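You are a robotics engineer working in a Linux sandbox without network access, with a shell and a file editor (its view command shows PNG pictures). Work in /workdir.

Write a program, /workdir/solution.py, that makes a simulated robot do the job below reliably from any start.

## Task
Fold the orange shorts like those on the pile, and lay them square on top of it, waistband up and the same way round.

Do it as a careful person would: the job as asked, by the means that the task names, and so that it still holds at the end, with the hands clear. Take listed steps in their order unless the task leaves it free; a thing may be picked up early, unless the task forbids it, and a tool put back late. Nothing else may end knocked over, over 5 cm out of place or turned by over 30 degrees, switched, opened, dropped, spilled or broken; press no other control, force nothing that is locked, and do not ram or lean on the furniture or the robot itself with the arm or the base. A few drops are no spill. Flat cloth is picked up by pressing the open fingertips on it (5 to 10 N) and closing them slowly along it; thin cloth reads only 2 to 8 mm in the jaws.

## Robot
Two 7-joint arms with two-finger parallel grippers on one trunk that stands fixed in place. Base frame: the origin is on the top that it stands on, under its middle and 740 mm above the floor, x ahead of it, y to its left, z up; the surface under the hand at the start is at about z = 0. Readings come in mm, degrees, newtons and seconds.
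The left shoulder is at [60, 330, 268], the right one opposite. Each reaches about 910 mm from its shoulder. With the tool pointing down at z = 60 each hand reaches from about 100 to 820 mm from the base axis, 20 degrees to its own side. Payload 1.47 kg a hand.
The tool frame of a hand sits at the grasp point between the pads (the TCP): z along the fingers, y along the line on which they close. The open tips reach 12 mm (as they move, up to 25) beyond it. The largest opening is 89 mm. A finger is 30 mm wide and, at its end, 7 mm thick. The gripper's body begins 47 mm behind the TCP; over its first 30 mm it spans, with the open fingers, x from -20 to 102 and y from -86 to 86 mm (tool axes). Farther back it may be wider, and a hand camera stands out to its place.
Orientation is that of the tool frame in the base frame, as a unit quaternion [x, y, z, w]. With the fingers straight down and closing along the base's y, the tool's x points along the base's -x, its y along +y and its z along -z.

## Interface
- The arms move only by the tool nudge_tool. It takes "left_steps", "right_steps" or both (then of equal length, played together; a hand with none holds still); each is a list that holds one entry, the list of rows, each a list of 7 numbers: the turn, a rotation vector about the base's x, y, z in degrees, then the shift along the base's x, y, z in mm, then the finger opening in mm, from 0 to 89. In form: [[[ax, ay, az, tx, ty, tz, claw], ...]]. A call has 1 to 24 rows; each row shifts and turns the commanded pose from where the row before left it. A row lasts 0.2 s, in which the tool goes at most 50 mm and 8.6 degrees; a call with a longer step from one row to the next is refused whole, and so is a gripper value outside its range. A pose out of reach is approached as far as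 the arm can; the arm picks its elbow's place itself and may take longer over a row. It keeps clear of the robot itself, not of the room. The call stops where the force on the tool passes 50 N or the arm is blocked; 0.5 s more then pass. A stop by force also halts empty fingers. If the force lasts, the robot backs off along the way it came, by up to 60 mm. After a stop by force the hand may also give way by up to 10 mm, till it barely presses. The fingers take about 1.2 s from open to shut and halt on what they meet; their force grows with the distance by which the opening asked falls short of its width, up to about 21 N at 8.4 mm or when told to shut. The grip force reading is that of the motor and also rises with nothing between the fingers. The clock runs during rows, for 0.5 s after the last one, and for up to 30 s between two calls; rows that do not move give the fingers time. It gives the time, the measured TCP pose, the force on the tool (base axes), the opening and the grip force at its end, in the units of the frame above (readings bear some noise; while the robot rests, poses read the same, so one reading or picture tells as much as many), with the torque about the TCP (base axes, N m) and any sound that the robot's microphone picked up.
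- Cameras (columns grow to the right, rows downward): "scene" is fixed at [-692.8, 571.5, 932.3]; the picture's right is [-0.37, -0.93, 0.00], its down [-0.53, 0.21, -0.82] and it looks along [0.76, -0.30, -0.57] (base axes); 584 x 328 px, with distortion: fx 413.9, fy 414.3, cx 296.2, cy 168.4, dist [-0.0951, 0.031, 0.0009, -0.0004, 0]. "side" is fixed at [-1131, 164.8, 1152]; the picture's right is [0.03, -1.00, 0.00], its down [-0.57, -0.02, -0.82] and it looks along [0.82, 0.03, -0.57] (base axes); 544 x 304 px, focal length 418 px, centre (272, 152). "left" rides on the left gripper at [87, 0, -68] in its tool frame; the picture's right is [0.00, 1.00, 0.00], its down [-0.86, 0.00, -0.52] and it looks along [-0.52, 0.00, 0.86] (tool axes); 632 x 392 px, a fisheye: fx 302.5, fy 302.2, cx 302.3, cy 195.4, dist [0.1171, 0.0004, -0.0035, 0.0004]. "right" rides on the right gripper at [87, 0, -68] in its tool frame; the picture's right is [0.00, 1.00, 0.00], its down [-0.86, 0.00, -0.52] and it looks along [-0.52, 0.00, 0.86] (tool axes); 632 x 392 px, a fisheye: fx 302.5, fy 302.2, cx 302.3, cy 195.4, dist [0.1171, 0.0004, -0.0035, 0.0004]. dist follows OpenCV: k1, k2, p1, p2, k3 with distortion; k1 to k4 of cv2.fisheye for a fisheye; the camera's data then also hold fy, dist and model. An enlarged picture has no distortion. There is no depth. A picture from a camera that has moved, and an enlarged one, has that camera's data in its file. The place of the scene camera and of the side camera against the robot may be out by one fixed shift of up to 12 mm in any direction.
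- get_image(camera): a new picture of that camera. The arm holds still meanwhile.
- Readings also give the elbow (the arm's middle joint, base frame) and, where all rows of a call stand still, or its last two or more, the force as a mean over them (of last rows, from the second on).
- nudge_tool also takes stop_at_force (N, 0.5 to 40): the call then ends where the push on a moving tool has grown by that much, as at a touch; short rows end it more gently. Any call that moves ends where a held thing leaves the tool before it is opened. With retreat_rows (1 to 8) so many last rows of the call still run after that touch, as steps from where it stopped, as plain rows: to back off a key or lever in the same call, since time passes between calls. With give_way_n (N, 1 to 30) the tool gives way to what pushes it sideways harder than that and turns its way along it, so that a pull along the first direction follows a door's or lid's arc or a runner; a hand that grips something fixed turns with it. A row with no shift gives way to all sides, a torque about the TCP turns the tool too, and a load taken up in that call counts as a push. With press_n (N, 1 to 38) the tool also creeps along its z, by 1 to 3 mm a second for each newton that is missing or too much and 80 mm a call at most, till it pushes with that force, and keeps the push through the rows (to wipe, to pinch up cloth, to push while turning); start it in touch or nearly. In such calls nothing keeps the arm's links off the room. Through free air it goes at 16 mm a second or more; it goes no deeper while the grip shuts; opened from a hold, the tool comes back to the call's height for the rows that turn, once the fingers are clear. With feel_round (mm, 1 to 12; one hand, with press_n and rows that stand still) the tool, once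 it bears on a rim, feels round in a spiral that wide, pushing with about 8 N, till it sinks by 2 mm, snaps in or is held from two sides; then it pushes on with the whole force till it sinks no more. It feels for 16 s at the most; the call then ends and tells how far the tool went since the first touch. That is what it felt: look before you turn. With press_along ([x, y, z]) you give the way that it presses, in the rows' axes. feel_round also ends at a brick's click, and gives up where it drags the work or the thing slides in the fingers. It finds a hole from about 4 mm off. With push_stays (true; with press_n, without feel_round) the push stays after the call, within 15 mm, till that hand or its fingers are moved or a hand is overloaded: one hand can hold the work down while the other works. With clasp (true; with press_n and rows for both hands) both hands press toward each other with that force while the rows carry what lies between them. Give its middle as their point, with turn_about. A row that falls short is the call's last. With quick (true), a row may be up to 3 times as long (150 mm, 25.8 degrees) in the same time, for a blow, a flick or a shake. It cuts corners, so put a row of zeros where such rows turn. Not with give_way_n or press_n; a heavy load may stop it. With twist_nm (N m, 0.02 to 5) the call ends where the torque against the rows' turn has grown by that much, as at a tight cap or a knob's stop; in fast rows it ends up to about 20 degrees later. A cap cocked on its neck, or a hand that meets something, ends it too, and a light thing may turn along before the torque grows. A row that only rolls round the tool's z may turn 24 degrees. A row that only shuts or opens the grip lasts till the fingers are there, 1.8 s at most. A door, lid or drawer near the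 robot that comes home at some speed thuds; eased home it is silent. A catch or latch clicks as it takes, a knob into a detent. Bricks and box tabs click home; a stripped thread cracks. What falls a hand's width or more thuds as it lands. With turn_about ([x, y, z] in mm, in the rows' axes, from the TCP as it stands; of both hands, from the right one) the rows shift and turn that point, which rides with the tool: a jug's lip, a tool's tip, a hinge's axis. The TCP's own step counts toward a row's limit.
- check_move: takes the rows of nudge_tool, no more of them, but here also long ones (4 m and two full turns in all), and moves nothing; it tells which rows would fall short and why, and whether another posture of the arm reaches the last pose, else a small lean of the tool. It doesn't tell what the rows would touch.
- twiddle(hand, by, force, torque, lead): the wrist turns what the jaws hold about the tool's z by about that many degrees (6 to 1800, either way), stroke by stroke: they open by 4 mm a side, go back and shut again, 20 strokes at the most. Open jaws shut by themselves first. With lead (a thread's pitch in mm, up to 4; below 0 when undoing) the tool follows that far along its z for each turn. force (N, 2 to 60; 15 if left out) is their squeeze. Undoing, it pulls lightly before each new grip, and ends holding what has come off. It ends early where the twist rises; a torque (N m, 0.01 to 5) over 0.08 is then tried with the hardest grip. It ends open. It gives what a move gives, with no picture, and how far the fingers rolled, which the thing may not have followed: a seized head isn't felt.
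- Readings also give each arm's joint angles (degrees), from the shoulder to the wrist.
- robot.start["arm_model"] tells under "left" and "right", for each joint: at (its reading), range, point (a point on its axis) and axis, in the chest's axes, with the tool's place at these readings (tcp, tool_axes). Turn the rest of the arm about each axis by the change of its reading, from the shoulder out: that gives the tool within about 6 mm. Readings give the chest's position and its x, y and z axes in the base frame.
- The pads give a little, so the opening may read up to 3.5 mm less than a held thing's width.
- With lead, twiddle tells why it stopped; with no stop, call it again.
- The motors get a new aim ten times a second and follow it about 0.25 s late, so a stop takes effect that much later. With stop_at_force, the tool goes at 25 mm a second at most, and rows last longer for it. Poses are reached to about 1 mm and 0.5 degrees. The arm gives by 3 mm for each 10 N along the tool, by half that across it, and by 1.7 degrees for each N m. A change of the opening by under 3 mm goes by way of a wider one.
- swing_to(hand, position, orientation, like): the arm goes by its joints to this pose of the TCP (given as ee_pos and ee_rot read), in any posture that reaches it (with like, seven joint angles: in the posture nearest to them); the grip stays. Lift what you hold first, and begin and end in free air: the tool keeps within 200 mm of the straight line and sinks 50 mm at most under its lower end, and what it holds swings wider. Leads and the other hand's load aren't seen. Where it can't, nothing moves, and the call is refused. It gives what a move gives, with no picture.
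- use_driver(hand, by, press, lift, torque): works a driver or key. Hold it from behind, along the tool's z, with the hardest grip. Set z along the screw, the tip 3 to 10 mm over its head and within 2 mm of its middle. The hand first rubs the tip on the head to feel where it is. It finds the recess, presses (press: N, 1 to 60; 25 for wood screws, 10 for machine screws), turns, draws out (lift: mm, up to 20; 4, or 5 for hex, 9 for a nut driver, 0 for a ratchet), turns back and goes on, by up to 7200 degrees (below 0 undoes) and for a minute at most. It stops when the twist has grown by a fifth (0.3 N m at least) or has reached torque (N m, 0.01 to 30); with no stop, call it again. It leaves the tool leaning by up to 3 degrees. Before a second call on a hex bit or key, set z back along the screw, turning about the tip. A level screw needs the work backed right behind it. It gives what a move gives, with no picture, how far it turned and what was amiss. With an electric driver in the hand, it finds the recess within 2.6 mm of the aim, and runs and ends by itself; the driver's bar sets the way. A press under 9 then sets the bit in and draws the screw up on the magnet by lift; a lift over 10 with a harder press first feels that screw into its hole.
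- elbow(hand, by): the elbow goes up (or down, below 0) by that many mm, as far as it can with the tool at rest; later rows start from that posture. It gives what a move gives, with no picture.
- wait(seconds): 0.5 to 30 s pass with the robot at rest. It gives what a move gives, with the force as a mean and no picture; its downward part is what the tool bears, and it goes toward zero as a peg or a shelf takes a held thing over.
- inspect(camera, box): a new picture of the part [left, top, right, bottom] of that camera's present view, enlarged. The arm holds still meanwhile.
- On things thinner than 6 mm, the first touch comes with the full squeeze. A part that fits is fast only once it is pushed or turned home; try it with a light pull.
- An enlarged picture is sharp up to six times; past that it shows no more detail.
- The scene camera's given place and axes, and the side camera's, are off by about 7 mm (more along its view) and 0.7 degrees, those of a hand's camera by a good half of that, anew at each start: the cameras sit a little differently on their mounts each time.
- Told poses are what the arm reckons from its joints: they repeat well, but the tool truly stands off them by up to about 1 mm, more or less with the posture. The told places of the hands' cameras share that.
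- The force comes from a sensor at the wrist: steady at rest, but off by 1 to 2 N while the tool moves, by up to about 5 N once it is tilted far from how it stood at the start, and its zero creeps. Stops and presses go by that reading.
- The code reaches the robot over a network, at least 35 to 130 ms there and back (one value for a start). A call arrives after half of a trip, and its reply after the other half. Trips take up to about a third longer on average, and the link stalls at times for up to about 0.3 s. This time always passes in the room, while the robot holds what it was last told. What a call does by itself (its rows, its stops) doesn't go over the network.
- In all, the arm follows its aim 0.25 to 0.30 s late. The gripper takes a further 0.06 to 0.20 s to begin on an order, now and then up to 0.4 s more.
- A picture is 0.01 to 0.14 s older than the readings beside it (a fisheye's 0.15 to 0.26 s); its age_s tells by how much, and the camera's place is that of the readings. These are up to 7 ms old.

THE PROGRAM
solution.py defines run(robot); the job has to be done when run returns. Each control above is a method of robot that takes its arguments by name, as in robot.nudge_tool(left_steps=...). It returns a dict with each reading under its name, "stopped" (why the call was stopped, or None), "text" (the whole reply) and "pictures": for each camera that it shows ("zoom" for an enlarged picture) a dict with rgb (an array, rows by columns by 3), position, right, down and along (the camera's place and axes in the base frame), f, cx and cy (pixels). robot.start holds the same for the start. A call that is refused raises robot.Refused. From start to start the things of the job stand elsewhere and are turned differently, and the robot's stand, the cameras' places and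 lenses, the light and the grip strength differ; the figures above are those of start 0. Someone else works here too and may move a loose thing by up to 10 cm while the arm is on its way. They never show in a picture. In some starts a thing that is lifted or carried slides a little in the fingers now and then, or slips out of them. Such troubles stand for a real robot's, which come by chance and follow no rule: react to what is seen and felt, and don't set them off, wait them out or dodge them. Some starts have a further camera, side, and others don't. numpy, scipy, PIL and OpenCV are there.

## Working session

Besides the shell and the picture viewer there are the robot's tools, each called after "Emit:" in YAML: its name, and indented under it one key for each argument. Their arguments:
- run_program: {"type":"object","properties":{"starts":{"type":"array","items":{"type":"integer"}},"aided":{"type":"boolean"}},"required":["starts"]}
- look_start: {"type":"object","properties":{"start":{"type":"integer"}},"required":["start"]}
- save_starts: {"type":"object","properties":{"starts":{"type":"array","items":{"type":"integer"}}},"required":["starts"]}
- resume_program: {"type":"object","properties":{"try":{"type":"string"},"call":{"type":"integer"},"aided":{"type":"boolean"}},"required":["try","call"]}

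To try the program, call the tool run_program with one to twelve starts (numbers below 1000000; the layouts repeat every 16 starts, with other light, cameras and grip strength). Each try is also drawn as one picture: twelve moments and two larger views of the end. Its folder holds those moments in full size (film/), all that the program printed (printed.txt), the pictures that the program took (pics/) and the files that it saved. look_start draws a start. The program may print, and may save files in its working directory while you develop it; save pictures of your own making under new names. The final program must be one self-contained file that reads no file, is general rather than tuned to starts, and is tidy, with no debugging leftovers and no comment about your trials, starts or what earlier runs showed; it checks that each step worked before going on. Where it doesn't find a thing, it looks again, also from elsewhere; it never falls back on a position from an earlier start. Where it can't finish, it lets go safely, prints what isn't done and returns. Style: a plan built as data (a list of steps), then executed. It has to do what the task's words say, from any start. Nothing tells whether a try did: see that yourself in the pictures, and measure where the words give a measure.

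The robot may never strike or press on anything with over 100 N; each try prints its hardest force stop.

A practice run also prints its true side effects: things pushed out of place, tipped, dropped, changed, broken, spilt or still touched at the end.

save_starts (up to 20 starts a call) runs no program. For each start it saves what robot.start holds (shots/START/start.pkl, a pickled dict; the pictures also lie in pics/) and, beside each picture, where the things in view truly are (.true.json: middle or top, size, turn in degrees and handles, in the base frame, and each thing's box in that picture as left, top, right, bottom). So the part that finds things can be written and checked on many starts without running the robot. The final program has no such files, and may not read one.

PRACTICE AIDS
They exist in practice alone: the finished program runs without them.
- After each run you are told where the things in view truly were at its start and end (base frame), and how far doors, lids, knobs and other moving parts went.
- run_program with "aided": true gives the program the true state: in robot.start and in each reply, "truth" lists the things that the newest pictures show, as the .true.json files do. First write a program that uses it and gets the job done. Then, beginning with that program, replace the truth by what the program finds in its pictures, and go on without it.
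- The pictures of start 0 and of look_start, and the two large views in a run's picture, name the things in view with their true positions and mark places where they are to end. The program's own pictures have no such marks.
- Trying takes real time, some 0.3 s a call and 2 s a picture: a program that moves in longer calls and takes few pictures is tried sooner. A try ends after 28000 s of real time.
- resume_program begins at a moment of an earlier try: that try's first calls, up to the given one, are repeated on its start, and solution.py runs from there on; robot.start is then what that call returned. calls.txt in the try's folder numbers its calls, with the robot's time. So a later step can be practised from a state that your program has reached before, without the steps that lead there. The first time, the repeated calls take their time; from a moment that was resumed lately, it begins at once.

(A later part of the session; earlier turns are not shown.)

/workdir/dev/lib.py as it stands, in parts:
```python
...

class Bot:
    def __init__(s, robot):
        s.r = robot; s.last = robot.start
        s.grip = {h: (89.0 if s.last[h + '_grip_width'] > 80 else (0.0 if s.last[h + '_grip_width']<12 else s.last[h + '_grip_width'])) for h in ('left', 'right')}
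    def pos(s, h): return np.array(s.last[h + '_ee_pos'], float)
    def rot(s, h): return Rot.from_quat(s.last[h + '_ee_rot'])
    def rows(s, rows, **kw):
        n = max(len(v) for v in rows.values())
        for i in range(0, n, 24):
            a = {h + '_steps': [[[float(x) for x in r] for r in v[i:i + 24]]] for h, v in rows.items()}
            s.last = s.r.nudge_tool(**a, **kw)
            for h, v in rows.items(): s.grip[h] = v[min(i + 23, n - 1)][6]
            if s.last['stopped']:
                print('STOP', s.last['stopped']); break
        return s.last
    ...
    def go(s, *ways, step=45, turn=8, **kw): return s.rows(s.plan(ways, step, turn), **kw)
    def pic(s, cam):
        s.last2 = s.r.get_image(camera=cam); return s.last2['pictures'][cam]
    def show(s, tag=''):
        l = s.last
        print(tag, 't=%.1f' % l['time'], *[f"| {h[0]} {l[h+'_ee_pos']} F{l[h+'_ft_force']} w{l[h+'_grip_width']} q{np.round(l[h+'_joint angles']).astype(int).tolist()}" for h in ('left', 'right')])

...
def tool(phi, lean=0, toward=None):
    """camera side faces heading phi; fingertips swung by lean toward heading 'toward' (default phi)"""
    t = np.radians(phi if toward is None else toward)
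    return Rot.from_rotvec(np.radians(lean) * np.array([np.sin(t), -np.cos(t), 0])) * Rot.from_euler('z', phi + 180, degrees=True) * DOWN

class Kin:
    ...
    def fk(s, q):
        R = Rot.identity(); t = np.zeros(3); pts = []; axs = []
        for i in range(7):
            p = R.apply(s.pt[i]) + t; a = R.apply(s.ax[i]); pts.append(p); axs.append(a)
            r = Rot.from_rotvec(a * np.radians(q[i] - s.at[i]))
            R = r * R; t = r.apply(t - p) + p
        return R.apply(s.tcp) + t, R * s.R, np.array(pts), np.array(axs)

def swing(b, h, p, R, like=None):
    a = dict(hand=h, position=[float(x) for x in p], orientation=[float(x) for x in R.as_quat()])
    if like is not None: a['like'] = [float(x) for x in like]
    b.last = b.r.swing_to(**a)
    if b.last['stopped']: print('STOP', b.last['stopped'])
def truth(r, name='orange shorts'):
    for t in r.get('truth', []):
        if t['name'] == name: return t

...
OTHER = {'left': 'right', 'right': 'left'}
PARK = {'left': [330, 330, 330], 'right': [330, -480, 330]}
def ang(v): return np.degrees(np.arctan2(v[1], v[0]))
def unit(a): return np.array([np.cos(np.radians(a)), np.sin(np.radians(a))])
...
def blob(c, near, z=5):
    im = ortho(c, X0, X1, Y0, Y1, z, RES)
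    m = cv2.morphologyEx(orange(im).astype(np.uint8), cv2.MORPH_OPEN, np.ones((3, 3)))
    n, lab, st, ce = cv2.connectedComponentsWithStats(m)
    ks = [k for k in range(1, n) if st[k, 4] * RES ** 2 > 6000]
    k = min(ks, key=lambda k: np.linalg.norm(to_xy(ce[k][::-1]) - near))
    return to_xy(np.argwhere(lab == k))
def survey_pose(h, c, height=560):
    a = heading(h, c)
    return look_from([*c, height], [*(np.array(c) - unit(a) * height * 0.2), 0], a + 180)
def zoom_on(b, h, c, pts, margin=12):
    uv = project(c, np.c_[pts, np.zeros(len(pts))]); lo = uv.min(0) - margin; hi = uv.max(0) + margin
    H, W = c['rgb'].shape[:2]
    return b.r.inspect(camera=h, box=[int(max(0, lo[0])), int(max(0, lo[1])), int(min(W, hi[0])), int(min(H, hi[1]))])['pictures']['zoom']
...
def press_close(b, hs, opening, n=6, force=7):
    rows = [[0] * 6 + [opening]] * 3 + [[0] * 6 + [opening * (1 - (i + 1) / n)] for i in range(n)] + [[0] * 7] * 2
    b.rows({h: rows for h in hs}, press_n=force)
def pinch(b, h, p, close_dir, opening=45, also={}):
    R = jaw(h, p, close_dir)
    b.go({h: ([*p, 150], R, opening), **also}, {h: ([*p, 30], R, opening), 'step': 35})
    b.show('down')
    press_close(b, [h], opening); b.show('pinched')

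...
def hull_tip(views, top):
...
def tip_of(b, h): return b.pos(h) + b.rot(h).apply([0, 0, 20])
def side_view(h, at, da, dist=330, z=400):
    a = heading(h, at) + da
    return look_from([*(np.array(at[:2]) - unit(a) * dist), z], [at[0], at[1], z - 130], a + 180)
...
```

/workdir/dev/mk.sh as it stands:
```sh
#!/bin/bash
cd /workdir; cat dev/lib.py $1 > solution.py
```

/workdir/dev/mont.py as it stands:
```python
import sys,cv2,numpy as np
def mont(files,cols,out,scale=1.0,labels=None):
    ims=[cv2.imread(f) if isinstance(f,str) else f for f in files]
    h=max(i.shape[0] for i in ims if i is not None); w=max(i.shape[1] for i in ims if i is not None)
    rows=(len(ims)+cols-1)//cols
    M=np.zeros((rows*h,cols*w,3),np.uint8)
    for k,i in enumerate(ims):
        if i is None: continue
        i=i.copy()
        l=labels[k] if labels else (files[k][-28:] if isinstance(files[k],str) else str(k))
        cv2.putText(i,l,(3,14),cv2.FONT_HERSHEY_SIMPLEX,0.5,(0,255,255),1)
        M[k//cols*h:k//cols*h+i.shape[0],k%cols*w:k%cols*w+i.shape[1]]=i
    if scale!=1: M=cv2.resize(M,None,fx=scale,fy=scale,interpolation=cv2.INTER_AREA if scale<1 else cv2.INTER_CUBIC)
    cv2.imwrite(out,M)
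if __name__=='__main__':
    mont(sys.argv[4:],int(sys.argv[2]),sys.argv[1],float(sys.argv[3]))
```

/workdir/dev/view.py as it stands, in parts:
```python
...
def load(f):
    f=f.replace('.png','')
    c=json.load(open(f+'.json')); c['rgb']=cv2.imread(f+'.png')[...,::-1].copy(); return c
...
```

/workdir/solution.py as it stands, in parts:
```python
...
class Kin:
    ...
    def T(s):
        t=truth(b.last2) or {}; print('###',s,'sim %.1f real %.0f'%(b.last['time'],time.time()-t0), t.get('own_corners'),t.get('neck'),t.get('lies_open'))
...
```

Emit:
run_program:
  starts: [0,1,4,6,9,13]
  aided: true

```text
start 0: the program crashed; ended at 48 s after 24 calls; force stops 0; side effects: none; picture: runs/007_start0/film.png
truly, at the start (base frame, mm): orange shorts middle [103.0, 160.0, 27.0], its own corners (two of the hem, then the upper outer ends) [[103.0, 207.0, 2.0], [101.0, 107.0, 1.0], [94.0, 103.0, 32.0], [47.0, 115.0, 2.0]], the middle of its top edge [113.0, 78.0, 28.0], 27% lying open; blue plug middle [499.0, 581.0, 7.0], turned -90.0 degrees; blue t-shirt middle [340.0, 260.0, 29.0], its own corners (two of the hem, then the upper outer ends) [[442.0, 212.0, 2.0], [343.0, 324.0, 1.0], [343.0, 303.0, 20.0], [376.0, 181.0, 1.0]], the middle of its top edge [272.0, 283.0, 5.0], 21% lying open
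truly, at the end (base frame, mm): orange shorts middle [451.0, -222.0, 25.0], its own corners (two of the hem, then the upper outer ends) [[487.0, -213.0, 2.0], [411.0, -299.0, 1.0], [419.0, -267.0, 1.0], [409.0, -183.0, 2.0]], the middle of its top edge [404.0, -249.0, 2.0], 36% lying open
h1 sim 19.1 real 47 [[103.0, 207.0, 2.0], [101.0, 107.0, 1.0], [94.0, 103.0, 32.0], [47.0, 115.0, 2.0]] [113.0, 78.0, 28.0] 0.27
 t=23.5 | l [379.9, 400.2, 330.0] F[-0.1, 0.0, -0.2] w88.8 q[31, -36, -31, 127, -18, 85, 6] | r [440.4, -232.9, 638.4] F[0.2, 0.1, -0.2] w3.3 q[11, -43, 2, 115, 4, 48, -2]
tip [ 540.59334901 -305.05592313  205.        ] top [ 457.14507315 -228.56167026  628.36100501] [[489.0, -219.0, 249.0], [437.0, -270.0, 455.0], [495.0, -255.0, 540.0], [427.0, -228.0, 363.0]]
 t=30.1 | l [313.8, -26.4, 325.4] F[0.2, -0.2, 0.0] w88.8 q[161, -98, -83, 167, -5, -91, -100] | r [439.9, -231.8, 637.3] F[0.3, 0.3, -0.9] w3.3 q[11, -43, 2, 115, 4, 48, -2]
closed t=34.4 | l [443.0, -179.3, 239.4] F[0.3, 0.3, -0.3] w0.9 q[175, -94, -90, 128, 1, -70, -93] | r [440.0, -232.1, 637.5] F[0.3, 0.2, -0.9] w3.3 q[11, -43, 2, 115, 4, 48, -2]
### took1 sim 34.4 real 132 [[496.0, -226.0, 249.0], [438.0, -273.0, 456.0], [495.0, -256.0, 540.0], [431.0, -233.0, 362.0]] [426.0, -268.0, 474.0] 0.17
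STOP stopped in row 7 (left hand): the held thing left the tool; the commanded pose is now the measured one
 t=36.4 | l [464.1, -74.9, 435.1] F[0.2, 0.7, -0.7] w0.0 q[158, -55, -64, 120, 61, -66, -98] | r [432.1, -271.2, 574.2] F[0.4, 0.4, -1.2] w3.3 q[12, -51, -3, 130, 4, 42, -7]
 t=40.4 | l [472.3, 90.5, 638.0] F[0.1, 0.1, -0.2] w0.0 q[158, -28, -64, 54, 109, -82, -152] | r [329.9, -398.9, 519.9] F[0.2, 0.4, 0.5] w88.8 q[0, -76, -11, 145, -3, 51, -9]
tip None top [487.29710292  81.70575694 628.11323141] [[487.0, -213.0, 2.0], [411.0, -299.0, 1.0], [419.0, -267.0, 1.0], [409.0, -183.0, 2.0]]
 t=48.1 | l [472.1, 90.3, 637.9] F[0.1, 0.1, -0.3] w0.0 q[158, -28, -63, 54, 109, -82, -151] | r [312.6, -81.5, 326.4] F[-0.4, -0.3, 1.7] w88.8 q[46, -65, -1, 181, -176, 36, 175]
Traceback (most recent call last):
  File "solution.py", line 210, in run
    L=take_lowest(b,'right'); T('took2'); print('L',L)
  File "solution.py", line 192, in take_lowest
    a = heading(h, tip); u = np.r_[unit(a), 0]; R = tool(a, 85); g = tip + [0, 0, 22]
  File "solution.py", line 129, in heading
    def heading(h, p): return ang(np.asarray(p)[:2] - BASE[h])
                                  ~~~~~~~~~~~~~^^^^
IndexError: too many indices for array: array is 0-dimensional, but 1 were indexed

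start 1: the program ran to its end; ended at 58 s after 34 calls; force stops 0; side effects: crew shorts is still touched; picture: runs/007_start1/film.png
truly, at the start (base frame, mm): orange shorts middle [101.0, 160.0, 33.0], its own corners (two of the hem, then the upper outer ends) [[142.0, 154.0, 1.0], [124.0, 235.0, 2.0], [73.0, 198.0, 1.0], [75.0, 157.0, 1.0]], the middle of its top edge [1.0, 145.0, 6.0], 25% lying open; blue t-shirt middle [340.0, 260.0, 29.0], its own corners (two of the hem, then the upper outer ends) [[442.0, 212.0, 2.0], [343.0, 324.0, 1.0], [343.0, 303.0, 20.0], [376.0, 181.0, 1.0]], the middle of its top edge [272.0, 283.0, 5.0], 21% lying open; blue plug middle [499.0, 581.0, 7.0], turned -90.0 degrees
truly, at the end (base frame, mm): orange shorts middle [458.0, 47.0, 293.0], its own corners (two of the hem, then the upper outer ends) [[477.0, 73.0, 76.0], [505.0, 34.0, 549.0], [370.0, 118.0, 297.0], [415.0, -9.0, 131.0]], the middle of its top edge [369.0, 58.0, 220.0], 18% lying open; blue t-shirt middle [339.0, 260.0, 28.0], its own corners (two of the hem, then the upper outer ends) [[442.0, 212.0, 2.0], [343.0, 324.0, 1.0], [343.0, 303.0, 20.0], [376.0, 181.0, 1.0]], the middle of its top edge [272.0, 283.0, 5.0], 21% lying open
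, 522.0], [455.0, -147.0, 335.0], [453.0, -230.0, 357.0], [477.0, -268.0, 439.0]]
 t=32.8 | l [311.8, -24.9, 325.1] F[-1.3, -1.2, 0.1] w88.8 q[162, -102, -82, 167, -5, -92, -104] | r [439.2, -231.4, 635.1] F[0.2, 0.4, -1.1] w6.5 q[-20, -46, 15, 114, 33, 55, -23]
closed t=37.2 | l [408.9, -192.7, 343.6] F[-1.0, -0.9, 0.3] w1.9 q[175, -61, -91, 129, 17, -64, -71] | r [439.2, -231.0, 635.2] F[0.3, 0.0, -0.9] w6.5 q[-20, -46, 15, 114, 33, 55, -23]
### took1 sim 37.2 real 173 [[524.0, -246.0, 523.0], [469.0, -193.0, 333.0], [455.0, -233.0, 357.0], [478.0, -268.0, 439.0]] [542.0, -216.0, 428.0] 0.15
 t=39.6 | l [470.2, -50.5, 479.9] F[-0.7, -1.1, 0.0] w1.9 q[148, -40, -60, 110, 82, -56, -107] | r [430.5, -281.0, 561.4] F[0.0, 0.4, -1.0] w6.5 q[-16, -53, 9, 131, 36, 48, -32]
 t=42.5 | l [470.0, 90.4, 640.1] F[-0.5, -0.9, -0.9] w1.9 q[160, -28, -66, 52, 110, -83, -152] | r [330.7, -399.6, 519.0] F[0.4, 0.2, 0.2] w88.8 q[-26, -73, -3, 145, 26, 55, -32]
tip [645.64574344 173.96713128 100.        ] top [484.98682871  81.71906927 630.09817982] [[493.0, 76.0, 188.0], [501.0, 85.0, 608.0], [417.0, 121.0, 389.0], [456.0, -15.0, 237.0]]
 t=51.0 | l [470.4, 89.9, 639.9] F[-0.5, -1.0, -1.0] w1.9 q[160, -28, -66, 52, 110, -83, -152] | r [314.7, -77.0, 325.0] F[-0.1, 0.6, -0.2] w88.8 q[47, -63, -1, 180, -175, 37, 174]
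closed t=54.4 | l [470.5, 90.1, 639.9] F[-0.6, -1.1, -1.0] w1.9 q[160, -28, -66, 52, 110, -83, -152] | r [341.9, -55.3, 299.9] F[-0.2, 0.5, -0.3] w0.0 q[47, -44, -2, 176, -175, 50, 175]
### took2 sim 54.4 real 249 [[495.0, 78.0, 189.0], [501.0, 84.0, 608.0], [418.0, 122.0, 390.0], [458.0, -11.0, 236.0]] [421.0, 73.0, 309.0] 0.17
L 540.8185945078623
 t=55.2 | l [463.6, 89.0, 623.8] F[-0.6, -0.8, -1.3] w1.9 q[153, -30, -59, 60, 112, -82, -151] | r [342.3, -58.3, 301.7] F[-0.1, 0.3, -0.3] w0.0 q[47, -46, -2, 176, -176, 48, 176]
### stretched sim 55.2 real 255 [[480.0, 85.0, 172.0], [493.0, 82.0, 591.0], [403.0, 128.0, 376.0], [440.0, -1.0, 218.0]] [405.0, 81.0, 293.0] 0.18
 t=56.2 | l [439.4, 88.0, 596.8] F[-0.1, -0.8, -0.9] w1.9 q[139, -33, -47, 77, 112, -78, -142] | r [336.2, -68.4, 302.8] F[0.3, 0.3, 0.2] w0.0 q[46, -50, -2, 178, -176, 45, 175]
 t=58.1 | l [450.4, 91.2, 554.5] F[-0.8, -1.0, -1.0] w49.9 q[132, -38, -45, 90, 110, -73, -136] | r [337.1, -70.8, 301.7] F[-0.1, 0.3, -0.1] w49.9 q[46, -51, -2, 178, -175, 45, 175]
### laid sim 58.1 real 268 [[491.0, 98.0, 80.0], [502.0, 26.0, 549.0], [407.0, 136.0, 294.0], [434.0, 4.0, 127.0]] [393.0, 77.0, 216.0] 0.18

start 4: the program crashed; ended at 50 s after 24 calls; force stops 0; side effects: none; picture: runs/007_start4/film.png
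truly, at the start (base frame, mm): orange shorts middle [45.0, 150.0, 33.0], its own corners (two of the hem, then the upper outer ends) [[4.0, 156.0, 1.0], [22.0, 75.0, 2.0], [73.0, 112.0, 1.0], [71.0, 153.0, 1.0]], the middle of its top edge [145.0, 165.0, 6.0], 25% lying open; blue plug middle [449.0, 581.0, 7.0], turned -90.0 degrees; blue t-shirt middle [290.0, 260.0, 29.0], its own corners (two of the hem, then the upper outer ends) [[392.0, 212.0, 2.0], [293.0, 324.0, 1.0], [293.0, 303.0, 20.0], [326.0, 181.0, 1.0]], the middle of its top edge [222.0, 283.0, 5.0], 21% lying open
truly, at the end (base frame, mm): orange shorts middle [438.0, -152.0, 18.0], its own corners (two of the hem, then the upper outer ends) [[348.0, -74.0, 5.0], [328.0, -324.0, 2.0], [526.0, -167.0, 1.0], [444.0, -19.0, 9.0]], the middle of its top edge [507.0, -65.0, 2.0], 44% lying open
[117.1, 97.8, 30.6] F[0.6, -0.7, 7.2] w7.2 q[-28, -39, 111, 133, 56, 46, -27]
### pinch1 sim 20.9 real 74 [[4.0, 156.0, 1.0], [22.0, 75.0, 2.0], [73.0, 112.0, 1.0], [71.0, 153.0, 1.0]] [145.0, 165.0, 6.0] 0.25
 t=25.4 | l [379.7, 400.0, 330.3] F[0.0, 0.2, -0.1] w88.8 q[31, -36, -31, 127, -18, 85, 6] | r [440.0, -232.6, 638.9] F[0.1, 1.7, -3.0] w4.4 q[-14, -45, 13, 114, 27, 53, -19]
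tip [ 486.91375424 -385.1580798   120.        ] top [ 456.74134044 -228.20405681  628.8798601 ] [[460.0, -227.0, 212.0], [389.0, -206.0, 554.0], [482.0, -323.0, 437.0], [523.0, -227.0, 268.0]]
 t=32.2 | l [312.9, -25.5, 325.7] F[-0.6, -0.2, -3.0] w88.8 q[163, -112, -78, 167, -5, -91, -115] | r [439.8, -232.8, 637.9] F[0.2, 2.0, -3.5] w4.4 q[-14, -45, 13, 114, 27, 52, -19]
closed t=36.5 | l [381.1, -180.5, 210.0] F[-0.8, -0.2, -2.5] w0.0 q[175, -116, -88, 135, -11, -70, -111] | r [439.9, -232.6, 637.9] F[0.1, 2.2, -3.3] w4.4 q[-14, -45, 13, 114, 27, 52, -19]
### took1 sim 36.5 real 169 [[452.0, -214.0, 213.0], [389.0, -205.0, 555.0], [478.0, -321.0, 436.0], [517.0, -220.0, 267.0]] [501.0, -296.0, 354.0] 0.2
 t=39.0 | l [470.0, -50.1, 480.4] F[0.2, -0.8, -2.7] w0.0 q[156, -50, -59, 110, 75, -67, -109] | r [430.1, -279.0, 560.4] F[0.1, 2.0, -2.7] w3.2 q[-11, -53, 7, 132, 30, 45, -28]
 t=42.8 | l [470.4, 89.7, 639.8] F[0.4, -0.5, -1.6] w0.0 q[161, -28, -66, 51, 110, -83, -153] | r [330.4, -400.5, 519.7] F[-0.2, 1.3, -2.3] w88.8 q[-22, -73, -4, 144, 22, 54, -29]
tip None top [485.30586738  80.91146418 629.77120367] [[348.0, -74.0, 5.0], [328.0, -324.0, 2.0], [526.0, -167.0, 1.0], [444.0, -19.0, 9.0]]
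 t=49.5 | l [470.5, 89.9, 639.6] F[0.3, -0.3, -1.5] w0.0 q[160, -28, -66, 52, 110, -83, -153] | r [310.9, -82.4, 325.8] F[-0.3, 4.2, -2.6] w88.8 q[46, -66, -1, 181, -175, 35, 175]
Traceback (most recent call last):
  File "solution.py", line 210, in run
    L=take_lowest(b,'right'); T('took2'); print('L',L)
  File "solution.py", line 192, in take_lowest
    a = heading(h, tip); u = np.r_[unit(a), 0]; R = tool(a, 85); g = tip + [0, 0, 22]
  File "solution.py", line 129, in heading
    def heading(h, p): return ang(np.asarray(p)[:2] - BASE[h])
                                  ~~~~~~~~~~~~~^^^^
IndexError: too many indices for array: array is 0-dimensional, but 1 were indexed

start 6: the program crashed; ended at 45 s after 24 calls; force stops 0; side effects: none; picture: runs/007_start6/film.png
truly, at the start (base frame, mm): orange shorts middle [95.0, 150.0, 33.0], its own corners (two of the hem, then the upper outer ends) [[54.0, 156.0, 1.0], [72.0, 75.0, 2.0], [123.0, 112.0, 1.0], [121.0, 153.0, 1.0]], the middle of its top edge [195.0, 165.0, 6.0], 25% lying open; blue plug middle [499.0, 581.0, 7.0], turned -90.0 degrees; blue t-shirt middle [340.0, 260.0, 29.0], its own corners (two of the hem, then the upper outer ends) [[442.0, 212.0, 2.0], [343.0, 324.0, 1.0], [343.0, 303.0, 20.0], [376.0, 181.0, 1.0]], the middle of its top edge [272.0, 283.0, 5.0], 21% lying open
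truly, at the end (base frame, mm): orange shorts middle [469.0, -246.0, 21.0], its own corners (two of the hem, then the upper outer ends) [[400.0, -273.0, 1.0], [497.0, -355.0, 20.0], [538.0, -313.0, 1.0], [469.0, -232.0, 1.0]], the middle of its top edge [527.0, -265.0, 6.0], 34% lying open
 127, -18, 85, 7] | r [156.7, 97.4, 34.4] F[-0.5, 0.8, 6.2] w6.0 q[41, 18, 35, 135, -20, 32, 22]
### pinch1 sim 18.0 real 45 [[54.0, 156.0, 1.0], [72.0, 75.0, 2.0], [123.0, 112.0, 1.0], [121.0, 153.0, 1.0]] [195.0, 165.0, 6.0] 0.25
 t=22.6 | l [379.5, 399.8, 329.8] F[0.2, -0.1, 0.0] w88.8 q[31, -36, -31, 127, -18, 85, 7] | r [441.0, -231.6, 636.9] F[0.2, 0.1, -0.8] w4.8 q[12, -43, 1, 115, 3, 48, -2]
tip [ 497.01686255 -376.96480308  260.        ] top [ 457.71511692 -227.23911729  626.82093415] [[464.0, -221.0, 294.0], [463.0, -239.0, 535.0], [498.0, -287.0, 497.0], [537.0, -196.0, 353.0]]
 t=29.1 | l [313.8, -24.6, 325.6] F[0.0, 0.8, -0.6] w88.8 q[160, -98, -83, 167, -5, -91, -99] | r [440.6, -231.5, 636.9] F[-0.2, -0.2, -0.7] w4.8 q[12, -43, 1, 115, 3, 48, -2]
closed t=33.4 | l [384.7, -171.7, 298.8] F[0.0, 0.8, -0.8] w0.0 q[175, -81, -89, 136, 4, -74, -84] | r [440.6, -231.3, 637.0] F[-0.1, 0.1, -0.3] w4.8 q[12, -43, 1, 115, 3, 48, -2]
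### took1 sim 33.4 real 126 [[466.0, -221.0, 294.0], [463.0, -239.0, 535.0], [497.0, -287.0, 496.0], [538.0, -197.0, 353.0]] [572.0, -250.0, 444.0] 0.17
 t=35.3 | l [469.7, -49.9, 480.5] F[0.2, 0.3, -0.6] w0.0 q[156, -50, -59, 109, 75, -67, -110] | r [429.8, -280.0, 560.1] F[-0.2, -0.4, -0.2] w4.8 q[13, -53, -5, 133, 4, 40, -9]
 t=38.3 | l [470.3, 90.2, 640.4] F[0.2, 0.3, -0.2] w0.0 q[160, -27, -66, 51, 110, -82, -153] | r [330.1, -399.8, 520.2] F[0.1, 0.4, 0.5] w88.8 q[-1, -76, -11, 146, -3, 50, -9]
tip None top [485.24195348  81.45733273 630.38482176] [[400.0, -273.0, 1.0], [497.0, -355.0, 20.0], [538.0, -313.0, 1.0], [469.0, -232.0, 1.0]]
 t=45.1 | l [470.5, 90.1, 639.9] F[0.0, 0.2, -0.4] w0.0 q[160, -27, -66, 52, 110, -82, -152] | r [317.3, -76.1, 325.9] F[0.2, -0.7, 1.3] w88.8 q[46, -62, -1, 180, -175, 38, 175]
Traceback (most recent call last):
  File "solution.py", line 210, in run
    L=take_lowest(b,'right'); T('took2'); print('L',L)
  File "solution.py", line 192, in take_lowest
    a = heading(h, tip); u = np.r_[unit(a), 0]; R = tool(a, 85); g = tip + [0, 0, 22]
  File "solution.py", line 129, in heading
    def heading(h, p): return ang(np.asarray(p)[:2] - BASE[h])
                                  ~~~~~~~~~~~~~^^^^
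IndexError: too many indices for array: array is 0-dimensional, but 1 were indexed

start 9: the program ran to its end; ended at 55 s after 34 calls; force stops 0; side effects: none; picture: runs/007_start9/film.png
truly, at the start (base frame, mm): orange shorts middle [51.0, 160.0, 33.0], its own corners (two of the hem, then the upper outer ends) [[92.0, 154.0, 1.0], [74.0, 235.0, 2.0], [23.0, 198.0, 1.0], [25.0, 157.0, 1.0]], the middle of its top edge [-49.0, 145.0, 6.0], 25% lying open; blue t-shirt middle [290.0, 261.0, 29.0], its own corners (two of the hem, then the upper outer ends) [[392.0, 213.0, 2.0], [293.0, 324.0, 1.0], [293.0, 303.0, 20.0], [326.0, 181.0, 1.0]], the middle of its top edge [222.0, 283.0, 5.0], 21% lying open; blue plug middle [449.0, 581.0, 7.0], turned -90.0 degrees
truly, at the end (base frame, mm): orange shorts middle [438.0, 75.0, 19.0], its own corners (two of the hem, then the upper outer ends) [[442.0, 23.0, 1.0], [424.0, -43.0, 13.0], [506.0, 191.0, 2.0], [383.0, 156.0, 2.0]], the middle of its top edge [387.0, 180.0, 28.0], 37% lying open
] [[541.0, -251.0, 544.0], [527.0, -172.0, 382.0], [466.0, -183.0, 410.0], [520.0, -246.0, 456.0]]
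 t=27.9 | l [314.7, -26.1, 325.4] F[-2.7, 1.5, -1.9] w88.9 q[160, -86, -86, 166, -4, -92, -87] | r [442.8, -232.5, 637.5] F[-0.6, 1.2, -1.6] w5.6 q[13, -43, 1, 115, 2, 48, -2]
closed t=35.9 | l [500.5, -162.8, 407.2] F[-2.5, 0.9, -1.8] w3.5 q[171, -62, -81, 116, 32, -59, -88] | r [442.8, -232.3, 637.6] F[-0.5, 1.0, -1.6] w5.6 q[13, -43, 1, 115, 2, 48, -2]
### took1 sim 35.9 real 147 [[542.0, -257.0, 547.0], [540.0, -182.0, 383.0], [480.0, -199.0, 407.0], [527.0, -253.0, 460.0]] [443.0, -243.0, 454.0] 0.16
 t=37.2 | l [470.2, -50.0, 480.4] F[-2.1, 0.1, -1.7] w3.5 q[155, -48, -60, 110, 76, -65, -109] | r [429.8, -279.2, 560.4] F[-0.6, 1.8, -1.2] w5.6 q[14, -53, -5, 134, 2, 40, -7]
 t=40.2 | l [469.1, 89.5, 639.8] F[-1.9, 0.2, -2.6] w3.5 q[161, -28, -65, 52, 109, -83, -152] | r [329.6, -400.3, 519.0] F[-0.8, 1.2, -0.3] w88.9 q[0, -76, -11, 145, -4, 51, -8]
tip [642.84244273  94.80484025 145.        ] top [484.01693937  80.71088052 629.78819204] [[461.0, 4.0, 234.0], [498.0, 82.0, 593.0], [492.0, 75.0, 628.0], [516.0, 141.0, 457.0]]
 t=48.0 | l [469.7, 89.7, 639.4] F[-1.9, 0.2, -2.5] w3.5 q[160, -28, -64, 52, 108, -83, -152] | r [310.5, -82.2, 326.1] F[-1.4, 2.0, -1.0] w88.9 q[46, -66, -1, 181, -175, 34, 175]
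closed t=51.1 | l [469.6, 89.4, 639.3] F[-1.9, 0.0, -2.3] w3.5 q[160, -28, -64, 52, 108, -83, -152] | r [333.5, -70.0, 309.6] F[-1.4, 2.0, -0.8] w0.0 q[46, -53, -2, 178, -176, 44, 175]
### took2 sim 51.1 real 223 [[461.0, 8.0, 233.0], [498.0, 82.0, 592.0], [492.0, 75.0, 628.0], [516.0, 141.0, 457.0]] [480.0, 129.0, 522.0] 0.17
L 489.48655845827864
 t=51.8 | l [462.0, 85.8, 621.7] F[-1.5, 0.0, -2.2] w3.5 q[153, -31, -58, 60, 111, -82, -150] | r [332.8, -73.1, 310.5] F[-1.1, 1.9, -0.8] w0.0 q[46, -54, -2, 178, -175, 41, 174]
### stretched sim 51.8 real 229 [[429.0, 6.0, 215.0], [489.0, 78.0, 574.0], [483.0, 71.0, 610.0], [515.0, 122.0, 437.0]] [482.0, 124.0, 502.0] 0.18
 t=52.8 | l [438.9, 83.5, 594.5] F[-1.8, -0.3, -2.4] w3.5 q[140, -34, -48, 78, 111, -78, -140] | r [328.2, -82.6, 311.5] F[-1.3, 2.3, -1.1] w0.0 q[45, -59, -2, 180, -176, 38, 176]
 t=54.7 | l [449.6, 84.3, 552.3] F[-1.6, 0.1, -1.5] w50.0 q[134, -38, -45, 91, 109, -73, -135] | r [329.9, -84.4, 310.6] F[-1.0, 1.9, -1.1] w49.7 q[44, -59, -1, 180, -175, 38, 175]
### laid sim 54.7 real 249 [[442.0, 23.0, 1.0], [424.0, -43.0, 14.0], [506.0, 191.0, 2.0], [383.0, 156.0, 2.0]] [388.0, 180.0, 29.0] 0.37

start 13: the program ran to its end; ended at 62 s after 34 calls; force stops 0; side effects: none; picture: runs/007_start13/film.png
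truly, at the start (base frame, mm): orange shorts middle [101.0, 160.0, 33.0], its own corners (two of the hem, then the upper outer ends) [[142.0, 154.0, 1.0], [124.0, 235.0, 2.0], [73.0, 198.0, 1.0], [75.0, 157.0, 1.0]], the middle of its top edge [1.0, 145.0, 6.0], 25% lying open; blue t-shirt middle [340.0, 260.0, 29.0], its own corners (two of the hem, then the upper outer ends) [[442.0, 212.0, 2.0], [343.0, 324.0, 1.0], [343.0, 303.0, 20.0], [376.0, 181.0, 1.0]], the middle of its top edge [272.0, 283.0, 5.0], 21% lying open; blue plug middle [499.0, 581.0, 7.0], turned -90.0 degrees
truly, at the end (base frame, mm): orange shorts middle [462.0, 23.0, 21.0], its own corners (two of the hem, then the upper outer ends) [[545.0, 2.0, 1.0], [479.0, 27.0, 73.0], [340.0, -44.0, 8.0], [435.0, 88.0, 1.0]], the middle of its top edge [376.0, 47.0, 2.0], 28% lying open; blue t-shirt middle [340.0, 260.0, 29.0], its own corners (two of the hem, then the upper outer ends) [[442.0, 212.0, 2.0], [343.0, 324.0, 1.0], [343.0, 303.0, 20.0], [376.0, 181.0, 1.0]], the middle of its top edge [272.0, 283.0, 5.0], 21% lying open
0, -256.0, 494.0], [518.0, -184.0, 332.0], [430.0, -196.0, 357.0], [441.0, -264.0, 438.0]]
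 t=32.3 | l [312.7, -25.5, 325.4] F[0.6, -0.6, -0.1] w88.7 q[161, -93, -84, 167, -5, -92, -95] | r [439.9, -231.5, 636.9] F[-1.3, 0.2, -2.2] w4.0 q[-19, -46, 15, 114, 32, 54, -22]
closed t=40.4 | l [506.2, -186.1, 346.6] F[0.1, -0.9, -0.1] w3.2 q[175, -64, -92, 116, 21, -58, -78] | r [439.9, -231.4, 637.1] F[-1.2, 0.2, -2.0] w4.0 q[-19, -46, 15, 114, 32, 54, -22]
### took1 sim 40.4 real 169 [[489.0, -265.0, 496.0], [536.0, -220.0, 333.0], [440.0, -215.0, 355.0], [438.0, -272.0, 441.0]] [487.0, -245.0, 412.0] 0.16
 t=42.7 | l [470.4, -50.6, 480.6] F[0.1, -0.7, -0.6] w3.2 q[151, -42, -61, 109, 80, -59, -108] | r [429.8, -280.0, 559.9] F[-1.3, 0.3, -1.6] w4.0 q[-15, -54, 9, 132, 34, 47, -31]
 t=45.9 | l [470.3, 90.5, 640.5] F[0.2, -0.1, -1.6] w3.2 q[160, -27, -67, 52, 111, -82, -153] | r [329.4, -400.1, 519.9] F[-1.3, 0.3, -0.6] w88.7 q[-26, -73, -3, 144, 26, 56, -32]
tip [643.19532637 120.50949104 140.        ] top [485.27453429  81.7471148  630.54257446] [[508.0, 49.0, 209.0], [499.0, 77.0, 602.0], [410.0, -18.0, 440.0], [415.0, 109.0, 264.0]]
 t=53.7 | l [470.6, 90.2, 640.3] F[0.3, -0.6, -1.4] w3.2 q[160, -27, -66, 52, 111, -82, -153] | r [315.5, -76.4, 325.5] F[-1.4, 1.1, -0.9] w88.7 q[46, -62, -1, 180, -175, 38, 175]
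closed t=57.0 | l [470.6, 90.1, 640.3] F[0.5, -0.9, -1.6] w3.2 q[160, -27, -66, 52, 111, -82, -153] | r [338.2, -61.9, 307.7] F[-1.4, 0.8, -1.1] w0.0 q[47, -49, -2, 177, -175, 46, 175]
### took2 sim 57.0 real 257 [[507.0, 27.0, 210.0], [499.0, 77.0, 602.0], [370.0, 11.0, 439.0], [439.0, 116.0, 263.0]] [389.0, 97.0, 350.0] 0.19
L 495.95729903331136
 t=58.5 | l [462.8, 86.9, 624.1] F[0.3, -0.4, -2.0] w3.2 q[152, -29, -60, 60, 113, -80, -151] | r [338.6, -64.7, 309.3] F[-1.2, 0.7, -1.2] w0.0 q[46, -50, -2, 177, -176, 44, 175]
### stretched sim 58.5 real 267 [[508.0, 51.0, 193.0], [490.0, 73.0, 586.0], [380.0, -8.0, 424.0], [423.0, 121.0, 248.0]] [383.0, 82.0, 334.0] 0.18
 t=59.4 | l [438.4, 84.5, 596.8] F[0.2, -0.6, -1.3] w3.2 q[137, -32, -48, 78, 113, -76, -141] | r [333.2, -74.3, 310.7] F[-1.2, 1.0, -1.3] w0.0 q[46, -55, -2, 178, -176, 41, 175]
 t=61.3 | l [449.8, 86.5, 554.1] F[0.4, -0.4, -0.5] w50.0 q[131, -36, -45, 91, 112, -71, -136] | r [334.3, -76.6, 309.4] F[-1.2, 1.0, -1.1] w49.7 q[46, -55, -2, 178, -176, 41, 174]
### laid sim 61.3 real 285 [[545.0, 2.0, 1.0], [480.0, 28.0, 72.0], [340.0, -44.0, 8.0], [435.0, 88.0, 1.0]] [376.0, 47.0, 2.0] 0.28
```

```bash
cd /workdir; python3 dev/mont.py dev/m1.png 3 0.8 runs/007_start*/pics/*zoom.png
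```

```text
(no output)
```

View /workdir/dev/m1.png

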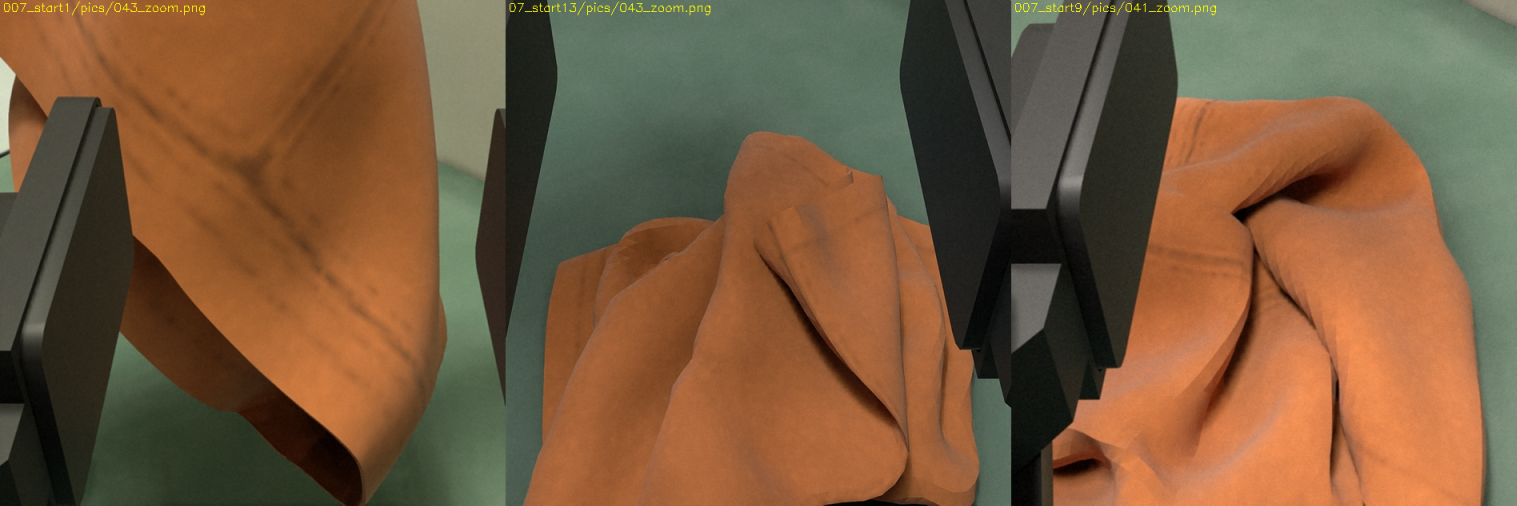

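```bash
cd /workdir; cat > dev/kin.py <<'E'
import sys,pickle; sys.path.insert(0,'/workdir/dev')
from lib import *
S=pickle.load(open('/workdir/shots/0/start.pkl','rb'))
K={h:Kin(S,h) for h in ('left','right')}
def step(k,q,p,R,it=8):
    for _ in range(it):
        t,Rt,pts,axs=k.fk(q)
        e=np.r_[(p-t)/300,(R*Rt.inv()).as_rotvec()]
        if np.linalg.norm(e)<1e-3: break
        J=np.r_[np.cross(axs,t-pts).T/300,axs.T]
        mid=k.rng.mean(1);half=(k.rng[:,1]-k.rng[:,0])/2
        w=1/(1+20*np.abs((q-mid)/half)**12)
        Jw=J*w
        dq=w*(Jw.T@np.linalg.solve(Jw@Jw.T+1e-3*np.eye(6),e))
        q=np.clip(q+np.degrees(np.clip(dq,-.2,.2)),k.rng[:,0],k.rng[:,1])
    return q
def track(h,q,ways,quiet=False):
    k=K[h];q=np.array(q,float);p0,R0,_,_=k.fk(q)
    for name,p,R in ways:
        p=np.array(p,float);rv=(R*R0.inv()).as_rotvec();n=int(max(np.linalg.norm(p-p0)/40,np.linalg.norm(rv)/.14,1))+1;worst=0;mm=999
        for i in range(1,n+1):
            pi=p0+(p-p0)*i/n;q=step(k,q,pi,Rot.from_rotvec(rv*i/n)*R0);worst=max(worst,np.linalg.norm(k.fk(q)[0]-pi));mm=min(mm,np.minimum(q-k.rng[:,0],k.rng[:,1]-q).min())
        p0,R0=p,R;pts=k.fk(q)[2]
        if not quiet: print(f'{h[0]} {name:10s} err {worst:4.0f} marg {mm:3.0f} q',np.round(q).astype(int).tolist(),'elbow',pts[3].round().astype(int).tolist(),'wrist',pts[5].round().astype(int).tolist())
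    return q
E
cat > dev/k1.py <<'E'
from kin import *
for h,s,q0,hy in (('left',1,[0,-30,0,127,0,85,0],-110),('right',-1,[0,-30,0,127,0,85,0],-10)):
  for sg in (1,-1):
    a=-90*s; print()
    un=lambda lean,a=a: tool(a+180,lean,a)
    track(h,q0,[('park',[380,330*s,330],tool(0)),('roll',[380,330*s,330],tool(100*sg)),('v1',[330,hy+280*s,360],un(68)),('v2',[530,hy+280*s,360],un(68)),('pre',[450,hy+130*s,300],un(65)),('g',[450,hy,300],un(65)),('g2',[520,hy,230],un(65)),('up',[450,hy+130*s,520],un(60)),('hang',[450,-hy-120,700],un(70)),('wide',[560,-130+200*s,420],un(45)),('lay',[260,-130+200*s,50],un(45))])
E
cd dev; python3 k1.py
```

```text
l park       err    0 marg  52 q [0, -31, 0, 129, 0, 82, 0] elbow [-46, 330, 546] wrist [304, 330, 577]
l roll       err    0 marg  52 q [-22, -33, 16, 129, 9, 83, 91] elbow [-41, 272, 542] wrist [305, 318, 577]
l v1         err    0 marg  32 q [-8, -38, -6, 149, 62, 92, 66] elbow [-79, 315, 530] wrist [260, 388, 481]
l v2         err    0 marg  37 q [-4, 2, -4, 113, 67, 88, 64] elbow [122, 338, 559] wrist [462, 386, 484]
l pre        err    0 marg  49 q [8, -8, 9, 132, 78, 64, 62] elbow [69, 320, 565] wrist [383, 229, 436]
l g          err    0 marg  51 q [16, 3, 20, 121, 85, 47, 66] elbow [117, 295, 558] wrist [381, 101, 432]
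l g2         err    0 marg  63 q [15, 20, 18, 111, 84, 47, 59] elbow [197, 276, 527] wrist [455, 97, 370]
l up         err    0 marg  66 q [6, -13, 8, 104, 61, 77, 96] elbow [42, 324, 565] wrist [375, 238, 636]
l hang       err    0 marg  60 q [8, -2, 9, 72, 66, 82, 115] elbow [99, 317, 563] wrist [381, 233, 754]
l wide       err    0 marg  63 q [5, 6, 6, 91, 45, 77, 93] elbow [142, 317, 554] wrist [484, 248, 591]
l lay        err    0 marg  15 q [21, -7, 18, 166, 107, 37, 29] elbow [66, 310, 565] wrist [223, 198, 271]

l park       err    0 marg  52 q [0, -31, 0, 129, 0, 82, 0] elbow [-46, 330, 546] wrist [304, 330, 577]
l roll       err    0 marg  52 q [22, -33, -16, 129, -9, 83, -91] elbow [-41, 388, 542] wrist [305, 342, 577]
l v1         err   35 marg   0 q [106, -116, -46, 151, -56, 76, -175] elbow [175, 587, 173] wrist [291, 384, 435]
l v2         err   59 marg   0 q [134, -116, -38, 119, -73, 88, -175] elbow [279, 510, 177] wrist [449, 388, 459]
l pre        err   46 marg   0 q [128, -116, -65, 136, -85, 63, -175] elbow [265, 516, 159] wrist [403, 259, 354]
l g          err   18 marg   0 q [144, -101, -74, 124, -90, 44, -175] elbow [325, 459, 228] wrist [424, 141, 338]
l g2         err   40 marg   0 q [140, -88, -91, 115, -86, 24, -175] elbow [317, 479, 275] wrist [481, 169, 268]
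l up         err  103 marg   0 q [171, -104, -16, 104, -87, 104, -175] elbow [356, 360, 248] wrist [438, 271, 578]
l hang       err    9 marg   0 q [175, -78, -17, 77, -84, 92, -175] elbow [336, 338, 378] wrist [431, 252, 705]
l wide       err   26 marg   0 q [166, -104, -22, 95, -90, 114, -175] elbow [352, 384, 242] wrist [506, 291, 544]
l lay        err   35 marg   0 q [110, -61, -117, 162, -111, 10, -175] elbow [197, 565, 388] wrist [267, 298, 171]

r park       err    0 marg  52 q [0, -31, 0, 129, 0, 82, 0] elbow [-46, -330, 546] wrist [304, -330, 577]
r roll       err    0 marg  52 q [22, -33, -16, 129, -9, 83, -91] elbow [-41, -388, 542] wrist [305, -342, 577]
r v1         err   78 marg   0 q [122, -116, -18, 136, -49, 107, -175] elbow [223, -564, 184] wrist [274, -474, 520]
r v2         err   88 marg   0 q [175, -116, 32, 104, -87, 144, -175] elbow [340, -382, 180] wrist [446, -575, 453]
r pre        err  185 marg   0 q [175, -116, 7, 132, -86, 129, -175] elbow [345, -362, 186] wrist [321, -398, 535]
r g          err  182 marg   0 q [129, -116, -65, 135, -86, 62, -175] elbow [270, -511, 159] wrist [405, -250, 352]
r g2         err   30 marg   0 q [128, -115, -77, 128, -90, 53, -175] elbow [267, -513, 156] wrist [444, -240, 287]
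r up         err   34 marg   0 q [175, -106, 4, 104, -85, 124, -175] elbow [355, -360, 239] wrist [438, -393, 579]
r hang       err   10 marg   0 q [175, -81, 1, 78, -87, 110, -175] elbow [340, -355, 367] wrist [431, -369, 706]
r wide       err   55 marg   0 q [164, -104, 13, 88, -89, 149, -175] elbow [343, -421, 244] wrist [484, -541, 543]
r lay        err  171 marg   0 q [175, -116, 83, 154, 45, 159, -78] elbow [321, -405, 145] wrist [67, -600, 289]

r park       err    0 marg  52 q [0, -31, 0, 129, 0, 82, 0] elbow [-46, -330, 546] wrist [304, -330, 577]
r roll       err    0 marg  52 q [-22, -33, 16, 129, 9, 83, 91] elbow [-41, -272, 542] wrist [305, -318, 577]
r v1         err    0 marg  43 q [-16, -27, -19, 138, 48, 106, 57] elbow [-28, -322, 552] wrist [267, -503, 491]
r v2         err    0 marg  47 q [-9, 9, -15, 104, 62, 103, 59] elbow [151, -359, 550] wrist [465, -504, 489]
r pre        err    0 marg  47 q [2, -11, -4, 134, 67, 78, 58] elbow [57, -334, 566] wrist [385, -347, 440]
r g          err    0 marg  46 q [11, -7, 7, 132, 79, 62, 63] elbow [72, -321, 565] wrist [382, -219, 436]
r g2         err    0 marg  52 q [10, 11, 6, 121, 80, 61, 54] elbow [165, -305, 545] wrist [458, -215, 374]
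r up         err    0 marg  58 q [2, -15, -5, 105, 59, 93, 89] elbow [33, -335, 564] wrist [374, -353, 644]
r hang       err    0 marg  66 q [3, -5, -6, 74, 72, 100, 109] elbow [88, -334, 564] wrist [378, -350, 761]
r wide       err    0 marg  70 q [-7, 12, -17, 80, 46, 105, 72] elbow [169, -358, 544] wrist [488, -488, 611]
r lay        err    0 marg  15 q [-12, -8, -25, 166, 39, 57, 23] elbow [62, -353, 565] wrist [231, -455, 274]
```

```bash
cd /workdir; python3 - <<'E'
s=open('dev/lib.py').read()
s=s[:s.index("def side_view")]
s=s.replace("print('STOP', s.last['stopped']); break","log('STOP', s.last['stopped']); break").replace("        print(tag, 't=%.1f'","        log(tag, 't=%.1f'")
s=s.replace("class Bot:","""def log(*a):
    with open('log.txt','a') as f: print(*a,file=f)
class Bot:""")
s+='''
SIDE = {'left': 1, 'right': -1}
def inward(h, lean): return tool(90 * SIDE[h], lean, -90 * SIDE[h])
HANG = {'right': np.array([440., -150, 690]), 'left': np.array([440., -30, 690])}
def take_lowest(b, h):
    o = OTHER[h]; top = tip_of(b, o); views = []; s = SIDE[h]
    for dx, z in ((-110, 290), (100, 440)):
        b.go({h: ([top[0] + dx, top[1] + s * 290, z], inward(h, 70), 89)}); views.append(b.pic(h))
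    tip = hull_tip(views, top); log('tip', tip, 'top', top, truth(b.last2)['own_corners'] if truth(b.last2) else None); b.show()
    R = inward(h, 68); g = tip + [0, 0, 25]; u = R.apply([0, 0, 1])
    b.go({h: (g - u * 140, R, 89)}, {h: (g, R, 89), 'step': 35}); b.pic(h)
    b.go({h: (None, None, 0)}); b.show('closed')
    return np.linalg.norm(top - g)
def look(b, h, at, also={}, height=560):
    b.go({h: (*survey_pose(h, at, height), 45), **also}); c = b.pic(h); pts = blob(c, at); z = zoom_on(b, h, c, pts); return z
class Tr:
    def __init__(s, b): s.b = b; s.t0 = time.time(); b.last2 = b.last
    def __call__(s, tag):
        t = truth(s.b.last2) or {}; log('###', tag, 'sim %.1f real %.0f' % (s.b.last['time'], time.time() - s.t0), np.array(t.get('own_corners', [])).astype(int).tolist(), t.get('neck'), t.get('lies_open'))
'''
open('dev/lib.py','w').write(s)
E
cat > dev/e1.py <<'E'
def run(robot):
    b = Bot(robot); T=Tr(b)
    swing(b,'right',[380,-330,330],tool(0),[0,-30,0,127,0,85,0]); b.show()
    swing(b,'left',[380,330,330],tool(90),[0,-30,0,127,0,85,90]); b.show()
    b.go({'right':survey_pose('right',[200,80],450)}); b.show()
    c=b.pic('right'); pts=blob(c,[100,150],15); T('heap')
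    d=unit(-20); p=pts[np.argmax(pts@d)]-d*15
    pinch(b,'right',p,-20); T('pinch1')
    b.go({'right':([p[0]+40,p[1]-40,380],tool(-30))},{'right':(HANG['right'],inward('right',65))},step=45); b.show()
    L=take_lowest(b,'left'); T('took1')
    b.go({'left':([440,0,500],inward('left',65)),'right':([440,-220,600],None)}); b.show()
    b.go({'right':(None,None,89)},{'right':([400,-340,520],inward('right',65)),'left':(HANG['left'],None)}); b.show()
    L=take_lowest(b,'right'); T('took2'); log('L',L)
    w=L*0.46; y=-130
    def both(x,z,lean,g=None,w=w): return {h:([x,y+SIDE[h]*w,z],inward(h,lean),g) for h in SIDE}
    b.go(both(480,480,50,w=w*.8),both(580,430,35),step=35); b.show()
    b.pic('side'); b.pic('scene'); T('stretched')
    b.go(both(580,330,30),both(420,150,25),both(260,50,20),step=40); b.show()
    b.go(both(260,50,20,50),both(260,150,20,50,w+50))
    look(b,'right',[420,-130],{'left':(PARK['left'],tool(90))}); T('laid')
    t=truth(b.last2); W=np.array(t['own_corners'][2:]); W=W[np.argsort(-W[:,1])][:,:2]; v=W[0]-W[1]; D=np.linalg.norm(v); v/=D
    u=np.array([v[1],-v[0]]); u*=np.sign(u@(np.array(t['centre'][:2])-W.mean(0)))
    if D<180: print('waist',D); return
    P={'left':W[0]-v*18+u*10,'right':W[1]+v*18+u*10}
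    Rs={h:tool(ang(v)+(0 if h=='left' else 180)) for h in SIDE}
    b.go({h:([*P[h],150],Rs[h],45) for h in SIDE},{**{h:([*P[h],30],None,45) for h in SIDE},'step':35}); b.show()
    press_close(b,SIDE,45); b.show('pinched'); b.pic('left'); b.pic('right')
    th=-35; c=np.array([245,-38]); u=unit(th); v=unit(th+90); hw=114
    def lay(s,z,lean,g=None,hw=hw): return {h:([*(c+u*s+v*hw*SIDE[h]),z],tool(th+90*SIDE[h],lean,th),g) for h in SIDE}
    b.go({h:([*(P[h]*.7+.3*np.array([450,P[h][1]])),380],None) for h in SIDE},lay(310,400,20),step=40); b.show()
    b.pic('side'); b.pic('scene'); T('hung')
    b.go(lay(340,340,25),lay(170,150,35),lay(40,45,45),lay(-10,28,45),step=35); b.show()
    b.go(lay(-10,28,45,45),lay(-50,70,40,45),lay(-30,200,20,45))
    look(b,'right',[390,-140],{'left':(PARK['left'],tool(90))}); T('flat')
E
dev/mk.sh dev/e1.py
```

```text
(no output)
```

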